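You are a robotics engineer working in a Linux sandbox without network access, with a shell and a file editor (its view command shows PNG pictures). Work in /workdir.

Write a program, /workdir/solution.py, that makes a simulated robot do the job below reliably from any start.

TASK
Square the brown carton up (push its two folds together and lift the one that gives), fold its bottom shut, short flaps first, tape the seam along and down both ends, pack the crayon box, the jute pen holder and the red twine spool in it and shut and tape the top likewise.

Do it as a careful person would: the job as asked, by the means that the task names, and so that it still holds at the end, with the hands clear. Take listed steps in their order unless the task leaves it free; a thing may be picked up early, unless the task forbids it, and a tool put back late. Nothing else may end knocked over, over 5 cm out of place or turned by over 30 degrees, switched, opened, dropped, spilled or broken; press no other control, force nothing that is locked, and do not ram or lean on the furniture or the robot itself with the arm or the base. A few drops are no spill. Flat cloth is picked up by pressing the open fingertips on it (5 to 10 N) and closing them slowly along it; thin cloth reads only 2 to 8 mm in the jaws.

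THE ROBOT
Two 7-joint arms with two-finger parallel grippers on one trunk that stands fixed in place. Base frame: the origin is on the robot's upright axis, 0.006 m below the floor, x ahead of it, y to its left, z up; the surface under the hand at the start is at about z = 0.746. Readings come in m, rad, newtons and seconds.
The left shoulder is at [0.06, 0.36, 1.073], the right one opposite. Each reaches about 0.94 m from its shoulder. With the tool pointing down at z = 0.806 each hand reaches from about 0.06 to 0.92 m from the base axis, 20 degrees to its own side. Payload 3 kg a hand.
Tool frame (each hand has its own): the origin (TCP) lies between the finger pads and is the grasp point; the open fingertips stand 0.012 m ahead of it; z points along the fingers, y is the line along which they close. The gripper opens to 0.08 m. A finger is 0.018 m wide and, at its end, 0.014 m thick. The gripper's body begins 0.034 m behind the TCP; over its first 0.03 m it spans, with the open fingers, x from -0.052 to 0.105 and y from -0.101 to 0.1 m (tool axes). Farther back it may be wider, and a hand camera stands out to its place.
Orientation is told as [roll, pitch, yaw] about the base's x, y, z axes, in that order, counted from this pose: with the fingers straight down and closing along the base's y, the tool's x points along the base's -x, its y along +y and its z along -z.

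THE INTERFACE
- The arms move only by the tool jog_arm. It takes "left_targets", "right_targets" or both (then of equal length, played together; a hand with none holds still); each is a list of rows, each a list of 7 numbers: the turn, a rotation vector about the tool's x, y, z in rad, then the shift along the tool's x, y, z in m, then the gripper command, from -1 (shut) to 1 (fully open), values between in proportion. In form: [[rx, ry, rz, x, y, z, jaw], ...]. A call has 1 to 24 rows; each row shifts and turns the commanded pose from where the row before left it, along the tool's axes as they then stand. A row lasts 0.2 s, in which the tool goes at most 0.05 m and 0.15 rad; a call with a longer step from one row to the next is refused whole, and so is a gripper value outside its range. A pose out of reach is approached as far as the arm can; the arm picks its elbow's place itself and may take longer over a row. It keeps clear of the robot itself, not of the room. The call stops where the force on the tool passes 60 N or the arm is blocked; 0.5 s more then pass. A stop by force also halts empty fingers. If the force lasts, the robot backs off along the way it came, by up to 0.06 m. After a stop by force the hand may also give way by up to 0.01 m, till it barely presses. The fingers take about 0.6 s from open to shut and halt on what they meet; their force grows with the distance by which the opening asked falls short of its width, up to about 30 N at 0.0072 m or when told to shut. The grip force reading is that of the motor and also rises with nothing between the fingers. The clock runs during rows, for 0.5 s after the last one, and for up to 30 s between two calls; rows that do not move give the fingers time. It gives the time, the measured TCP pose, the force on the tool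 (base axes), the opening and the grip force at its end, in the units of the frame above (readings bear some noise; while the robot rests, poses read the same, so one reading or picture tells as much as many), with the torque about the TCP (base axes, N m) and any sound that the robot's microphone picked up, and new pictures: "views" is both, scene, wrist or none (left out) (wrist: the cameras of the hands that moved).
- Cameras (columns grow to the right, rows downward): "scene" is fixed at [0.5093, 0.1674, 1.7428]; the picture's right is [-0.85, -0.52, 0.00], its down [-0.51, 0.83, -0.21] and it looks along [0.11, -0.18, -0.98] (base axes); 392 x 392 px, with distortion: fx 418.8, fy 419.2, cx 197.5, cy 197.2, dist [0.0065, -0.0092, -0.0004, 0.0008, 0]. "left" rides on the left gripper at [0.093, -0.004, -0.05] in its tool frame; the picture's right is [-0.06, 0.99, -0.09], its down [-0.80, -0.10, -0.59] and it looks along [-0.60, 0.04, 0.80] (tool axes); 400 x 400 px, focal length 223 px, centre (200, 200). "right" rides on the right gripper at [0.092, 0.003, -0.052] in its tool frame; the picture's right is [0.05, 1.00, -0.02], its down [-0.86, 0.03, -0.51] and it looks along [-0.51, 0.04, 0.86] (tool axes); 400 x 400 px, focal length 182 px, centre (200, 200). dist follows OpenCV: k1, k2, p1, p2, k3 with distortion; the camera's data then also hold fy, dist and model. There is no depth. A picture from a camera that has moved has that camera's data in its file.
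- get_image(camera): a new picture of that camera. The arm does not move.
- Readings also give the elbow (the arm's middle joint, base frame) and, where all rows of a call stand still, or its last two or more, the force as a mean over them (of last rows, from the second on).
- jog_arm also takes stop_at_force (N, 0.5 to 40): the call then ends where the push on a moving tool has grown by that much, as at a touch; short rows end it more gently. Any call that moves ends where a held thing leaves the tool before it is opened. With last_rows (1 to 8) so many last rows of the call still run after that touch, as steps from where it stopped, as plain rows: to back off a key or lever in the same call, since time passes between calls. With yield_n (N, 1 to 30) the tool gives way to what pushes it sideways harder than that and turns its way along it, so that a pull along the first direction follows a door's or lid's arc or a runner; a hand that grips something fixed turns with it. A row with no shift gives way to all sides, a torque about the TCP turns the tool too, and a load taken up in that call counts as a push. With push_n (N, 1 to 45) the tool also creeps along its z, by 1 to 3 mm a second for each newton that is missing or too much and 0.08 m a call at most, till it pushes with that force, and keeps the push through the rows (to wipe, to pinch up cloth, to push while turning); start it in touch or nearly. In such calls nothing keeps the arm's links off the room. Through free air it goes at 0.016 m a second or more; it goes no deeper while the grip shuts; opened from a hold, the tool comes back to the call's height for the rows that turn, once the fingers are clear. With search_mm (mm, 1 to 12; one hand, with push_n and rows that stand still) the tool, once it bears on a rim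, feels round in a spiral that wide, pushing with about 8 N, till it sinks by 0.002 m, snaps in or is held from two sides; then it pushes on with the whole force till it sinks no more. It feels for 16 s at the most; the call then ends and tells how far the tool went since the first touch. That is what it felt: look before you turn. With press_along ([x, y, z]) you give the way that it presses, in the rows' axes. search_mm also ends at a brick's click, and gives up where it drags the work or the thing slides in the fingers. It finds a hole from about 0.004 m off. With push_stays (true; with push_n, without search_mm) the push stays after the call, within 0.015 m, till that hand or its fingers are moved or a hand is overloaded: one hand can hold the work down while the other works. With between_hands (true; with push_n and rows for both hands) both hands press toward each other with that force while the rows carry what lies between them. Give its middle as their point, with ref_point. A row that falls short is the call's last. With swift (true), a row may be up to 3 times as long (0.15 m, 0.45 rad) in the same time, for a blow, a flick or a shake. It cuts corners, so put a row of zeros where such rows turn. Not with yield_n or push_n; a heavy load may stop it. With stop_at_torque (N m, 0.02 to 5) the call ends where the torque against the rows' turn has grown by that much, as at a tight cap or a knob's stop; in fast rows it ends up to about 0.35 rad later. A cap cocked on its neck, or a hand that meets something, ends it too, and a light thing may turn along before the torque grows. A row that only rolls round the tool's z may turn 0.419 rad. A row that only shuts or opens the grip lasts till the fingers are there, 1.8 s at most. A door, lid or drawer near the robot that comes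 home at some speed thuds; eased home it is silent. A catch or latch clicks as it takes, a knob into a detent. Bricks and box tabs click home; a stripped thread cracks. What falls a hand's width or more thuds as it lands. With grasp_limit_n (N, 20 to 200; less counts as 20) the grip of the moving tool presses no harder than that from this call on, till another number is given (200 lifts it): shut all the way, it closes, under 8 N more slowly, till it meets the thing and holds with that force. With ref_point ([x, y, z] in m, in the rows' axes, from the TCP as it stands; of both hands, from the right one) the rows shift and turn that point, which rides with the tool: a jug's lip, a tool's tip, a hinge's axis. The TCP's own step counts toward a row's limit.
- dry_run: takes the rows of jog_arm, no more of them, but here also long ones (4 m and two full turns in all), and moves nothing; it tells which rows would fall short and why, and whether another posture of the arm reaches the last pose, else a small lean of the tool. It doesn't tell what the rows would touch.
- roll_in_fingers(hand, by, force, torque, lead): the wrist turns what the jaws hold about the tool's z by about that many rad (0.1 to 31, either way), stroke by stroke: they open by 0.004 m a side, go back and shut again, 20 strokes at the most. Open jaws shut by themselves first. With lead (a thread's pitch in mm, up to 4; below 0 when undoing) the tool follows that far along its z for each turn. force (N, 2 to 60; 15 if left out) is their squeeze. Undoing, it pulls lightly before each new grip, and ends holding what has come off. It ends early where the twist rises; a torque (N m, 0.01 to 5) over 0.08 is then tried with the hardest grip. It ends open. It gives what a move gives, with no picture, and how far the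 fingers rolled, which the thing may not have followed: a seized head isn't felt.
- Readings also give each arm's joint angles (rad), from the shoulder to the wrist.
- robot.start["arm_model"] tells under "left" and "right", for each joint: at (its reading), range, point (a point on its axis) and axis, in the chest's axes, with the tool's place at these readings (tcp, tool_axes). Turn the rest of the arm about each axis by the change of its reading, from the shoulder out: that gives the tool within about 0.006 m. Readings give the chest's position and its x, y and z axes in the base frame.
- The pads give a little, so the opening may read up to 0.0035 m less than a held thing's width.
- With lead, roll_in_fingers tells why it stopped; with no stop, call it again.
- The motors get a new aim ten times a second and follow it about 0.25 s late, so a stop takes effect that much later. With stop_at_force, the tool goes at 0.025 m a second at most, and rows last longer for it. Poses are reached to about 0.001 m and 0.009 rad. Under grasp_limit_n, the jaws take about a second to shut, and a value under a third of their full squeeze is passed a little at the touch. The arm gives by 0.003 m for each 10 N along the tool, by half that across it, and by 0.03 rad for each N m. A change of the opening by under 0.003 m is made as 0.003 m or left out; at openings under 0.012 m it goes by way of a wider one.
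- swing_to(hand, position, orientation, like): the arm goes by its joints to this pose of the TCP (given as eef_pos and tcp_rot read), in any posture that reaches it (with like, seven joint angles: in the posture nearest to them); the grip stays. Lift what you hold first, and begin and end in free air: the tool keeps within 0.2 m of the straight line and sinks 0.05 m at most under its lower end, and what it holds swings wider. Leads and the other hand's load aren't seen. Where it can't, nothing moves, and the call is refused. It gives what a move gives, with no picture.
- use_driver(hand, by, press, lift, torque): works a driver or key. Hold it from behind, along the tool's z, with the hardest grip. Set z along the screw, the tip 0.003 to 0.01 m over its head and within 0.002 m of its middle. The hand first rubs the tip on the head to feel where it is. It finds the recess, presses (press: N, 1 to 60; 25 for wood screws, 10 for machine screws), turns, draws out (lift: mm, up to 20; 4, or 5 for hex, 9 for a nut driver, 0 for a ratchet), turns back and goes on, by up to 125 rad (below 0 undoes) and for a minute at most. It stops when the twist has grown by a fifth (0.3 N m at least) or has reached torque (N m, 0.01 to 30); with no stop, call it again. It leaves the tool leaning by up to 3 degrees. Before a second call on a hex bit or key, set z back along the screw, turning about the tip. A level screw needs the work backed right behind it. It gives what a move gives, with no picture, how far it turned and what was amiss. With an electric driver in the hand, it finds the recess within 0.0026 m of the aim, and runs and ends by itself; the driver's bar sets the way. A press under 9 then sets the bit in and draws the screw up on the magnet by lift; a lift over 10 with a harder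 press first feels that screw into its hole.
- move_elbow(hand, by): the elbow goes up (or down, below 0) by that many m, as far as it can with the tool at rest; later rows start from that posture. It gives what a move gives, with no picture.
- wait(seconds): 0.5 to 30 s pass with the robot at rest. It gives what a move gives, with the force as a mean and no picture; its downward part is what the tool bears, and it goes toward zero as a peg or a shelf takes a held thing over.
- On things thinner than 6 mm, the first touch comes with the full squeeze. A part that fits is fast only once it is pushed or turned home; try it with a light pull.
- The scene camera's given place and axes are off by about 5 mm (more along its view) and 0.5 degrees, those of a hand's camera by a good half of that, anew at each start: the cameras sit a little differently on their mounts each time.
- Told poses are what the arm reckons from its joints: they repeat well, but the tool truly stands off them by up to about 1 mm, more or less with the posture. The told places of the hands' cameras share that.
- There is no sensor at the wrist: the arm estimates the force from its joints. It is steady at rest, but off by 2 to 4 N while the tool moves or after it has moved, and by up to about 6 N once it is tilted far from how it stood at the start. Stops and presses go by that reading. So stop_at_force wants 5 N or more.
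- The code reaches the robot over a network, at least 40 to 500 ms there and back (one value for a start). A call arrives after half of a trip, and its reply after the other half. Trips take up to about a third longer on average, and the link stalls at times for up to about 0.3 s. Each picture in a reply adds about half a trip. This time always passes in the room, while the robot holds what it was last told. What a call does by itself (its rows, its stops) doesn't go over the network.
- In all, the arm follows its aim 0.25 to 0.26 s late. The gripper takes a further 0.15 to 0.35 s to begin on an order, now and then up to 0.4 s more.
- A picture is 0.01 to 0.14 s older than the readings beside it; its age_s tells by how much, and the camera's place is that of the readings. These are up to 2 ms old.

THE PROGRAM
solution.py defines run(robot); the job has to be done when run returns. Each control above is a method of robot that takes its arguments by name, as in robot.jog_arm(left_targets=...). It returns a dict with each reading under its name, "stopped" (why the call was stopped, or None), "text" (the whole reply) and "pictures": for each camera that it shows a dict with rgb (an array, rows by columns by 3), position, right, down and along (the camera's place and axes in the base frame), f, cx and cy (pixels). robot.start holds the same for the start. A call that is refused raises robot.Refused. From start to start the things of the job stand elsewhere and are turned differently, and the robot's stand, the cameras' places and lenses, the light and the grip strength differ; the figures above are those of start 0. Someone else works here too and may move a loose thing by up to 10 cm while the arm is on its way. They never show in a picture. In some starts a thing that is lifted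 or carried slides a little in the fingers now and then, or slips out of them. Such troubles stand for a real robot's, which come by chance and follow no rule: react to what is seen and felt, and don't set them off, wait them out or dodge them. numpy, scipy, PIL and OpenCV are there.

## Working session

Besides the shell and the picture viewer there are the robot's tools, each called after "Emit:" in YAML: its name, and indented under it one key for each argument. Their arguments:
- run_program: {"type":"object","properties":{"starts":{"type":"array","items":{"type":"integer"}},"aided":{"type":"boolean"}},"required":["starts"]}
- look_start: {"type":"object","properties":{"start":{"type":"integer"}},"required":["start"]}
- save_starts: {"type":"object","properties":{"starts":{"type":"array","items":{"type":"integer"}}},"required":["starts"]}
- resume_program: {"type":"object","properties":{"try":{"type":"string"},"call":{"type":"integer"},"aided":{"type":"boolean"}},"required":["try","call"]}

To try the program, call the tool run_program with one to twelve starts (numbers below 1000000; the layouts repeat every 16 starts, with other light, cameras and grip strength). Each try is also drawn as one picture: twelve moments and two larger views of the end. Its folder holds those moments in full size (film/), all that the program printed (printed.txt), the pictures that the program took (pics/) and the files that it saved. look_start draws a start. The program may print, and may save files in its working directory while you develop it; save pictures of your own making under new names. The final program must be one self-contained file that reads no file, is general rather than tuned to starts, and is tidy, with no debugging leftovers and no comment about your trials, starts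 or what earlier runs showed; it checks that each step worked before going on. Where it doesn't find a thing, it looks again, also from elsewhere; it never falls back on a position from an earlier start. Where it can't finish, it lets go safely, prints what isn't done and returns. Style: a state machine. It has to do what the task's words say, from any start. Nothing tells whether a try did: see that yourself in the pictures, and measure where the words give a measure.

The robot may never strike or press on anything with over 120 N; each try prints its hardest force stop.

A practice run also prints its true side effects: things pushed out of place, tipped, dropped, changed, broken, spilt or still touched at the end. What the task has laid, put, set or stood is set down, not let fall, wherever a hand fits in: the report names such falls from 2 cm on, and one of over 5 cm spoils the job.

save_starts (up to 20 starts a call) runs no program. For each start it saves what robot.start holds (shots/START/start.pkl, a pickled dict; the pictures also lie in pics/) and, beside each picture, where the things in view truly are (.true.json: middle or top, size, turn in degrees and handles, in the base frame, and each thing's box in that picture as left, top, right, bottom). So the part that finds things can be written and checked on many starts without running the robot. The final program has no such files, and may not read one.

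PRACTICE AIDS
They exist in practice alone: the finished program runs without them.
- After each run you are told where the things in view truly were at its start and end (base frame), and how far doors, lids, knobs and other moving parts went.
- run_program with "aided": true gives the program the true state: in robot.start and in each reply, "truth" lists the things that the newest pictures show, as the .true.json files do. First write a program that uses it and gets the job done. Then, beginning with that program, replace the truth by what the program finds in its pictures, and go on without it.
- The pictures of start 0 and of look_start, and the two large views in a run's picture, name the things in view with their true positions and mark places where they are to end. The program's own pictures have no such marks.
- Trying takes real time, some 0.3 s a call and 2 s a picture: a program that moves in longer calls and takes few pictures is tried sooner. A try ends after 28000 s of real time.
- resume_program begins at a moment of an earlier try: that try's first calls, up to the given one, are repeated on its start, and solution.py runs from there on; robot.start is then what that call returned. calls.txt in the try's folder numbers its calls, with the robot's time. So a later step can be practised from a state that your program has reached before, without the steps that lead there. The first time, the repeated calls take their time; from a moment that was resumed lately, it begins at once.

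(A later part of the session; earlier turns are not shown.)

View /workdir/v/a.png

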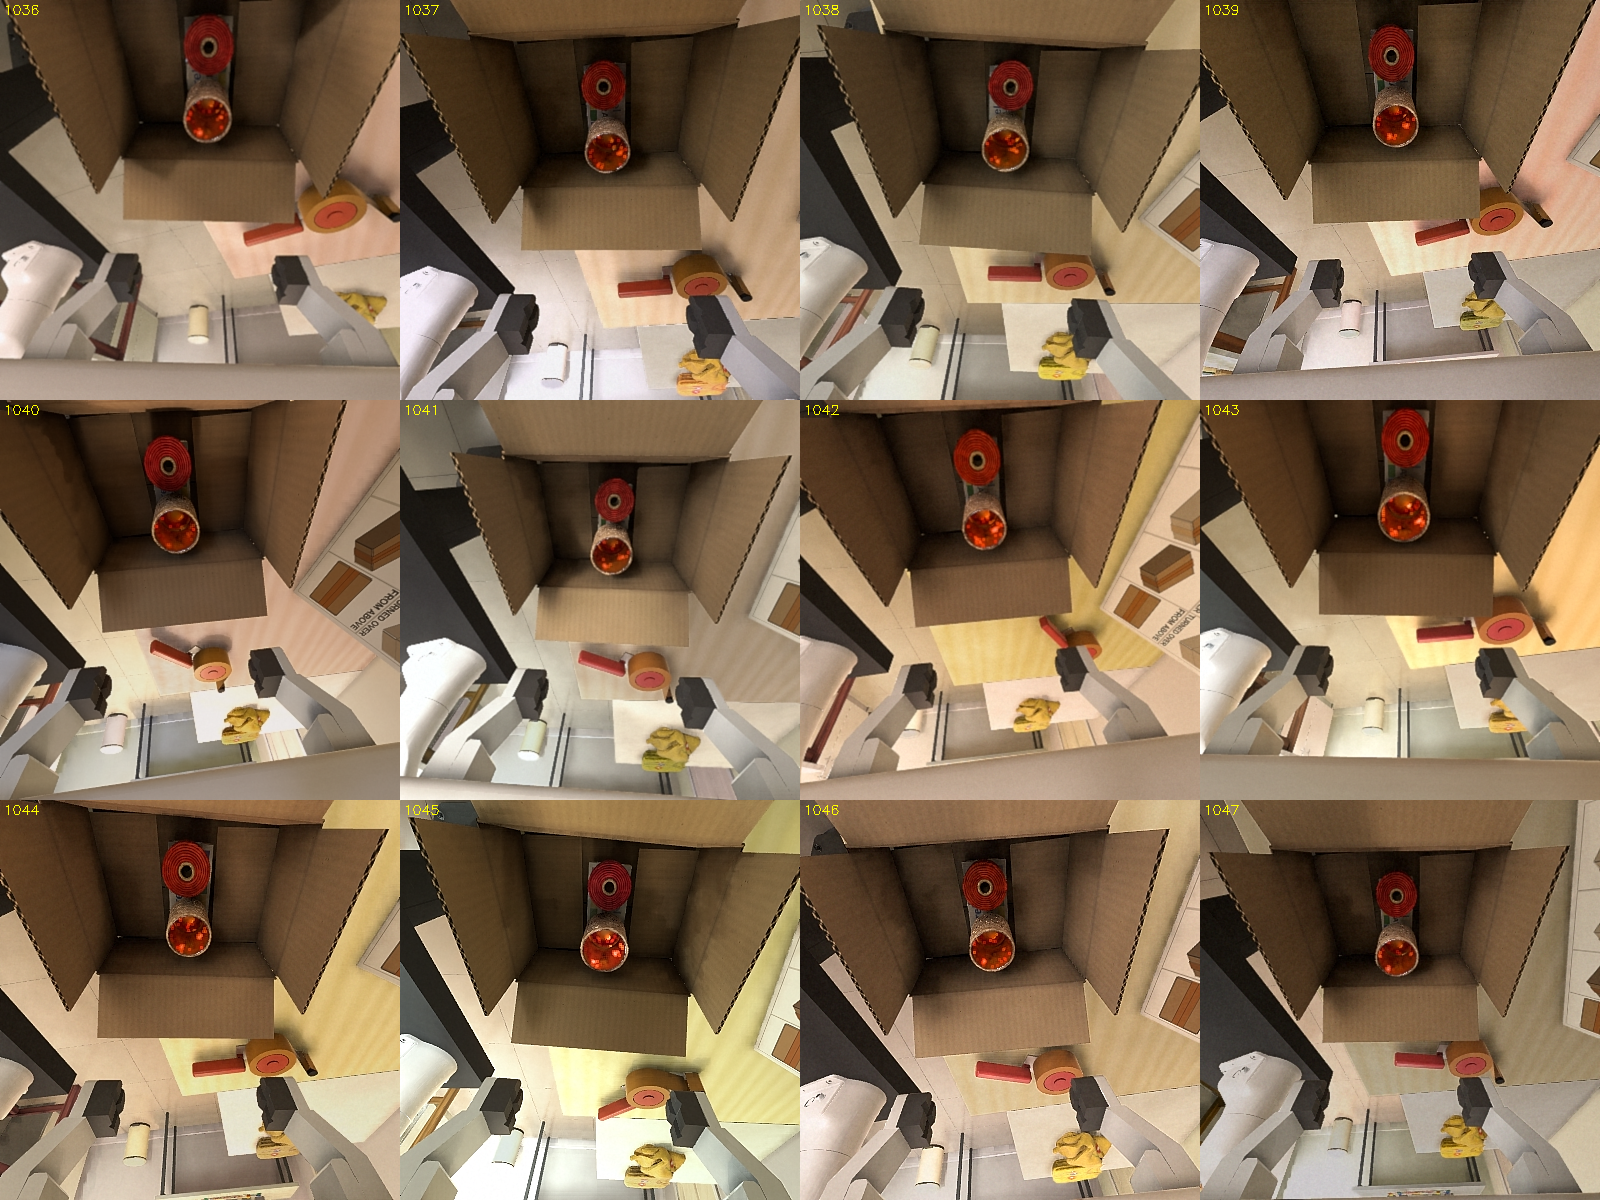

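View /workdir/v/b.png

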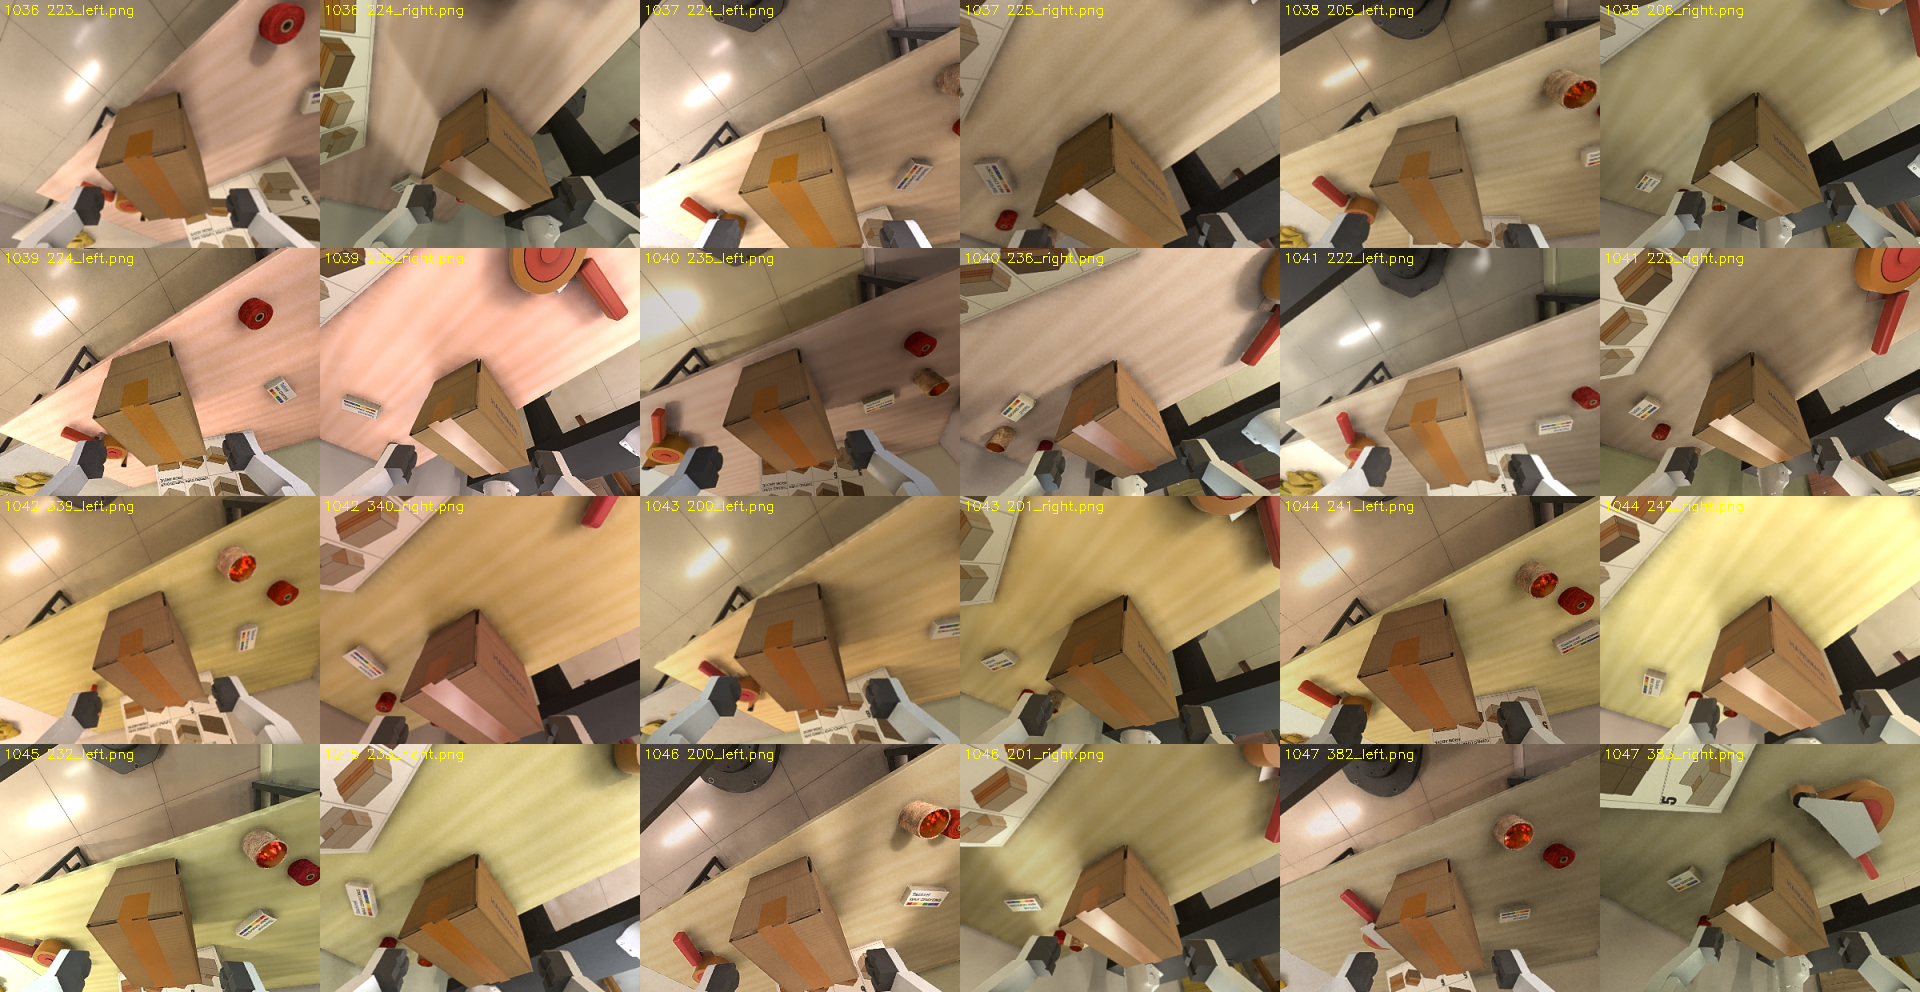

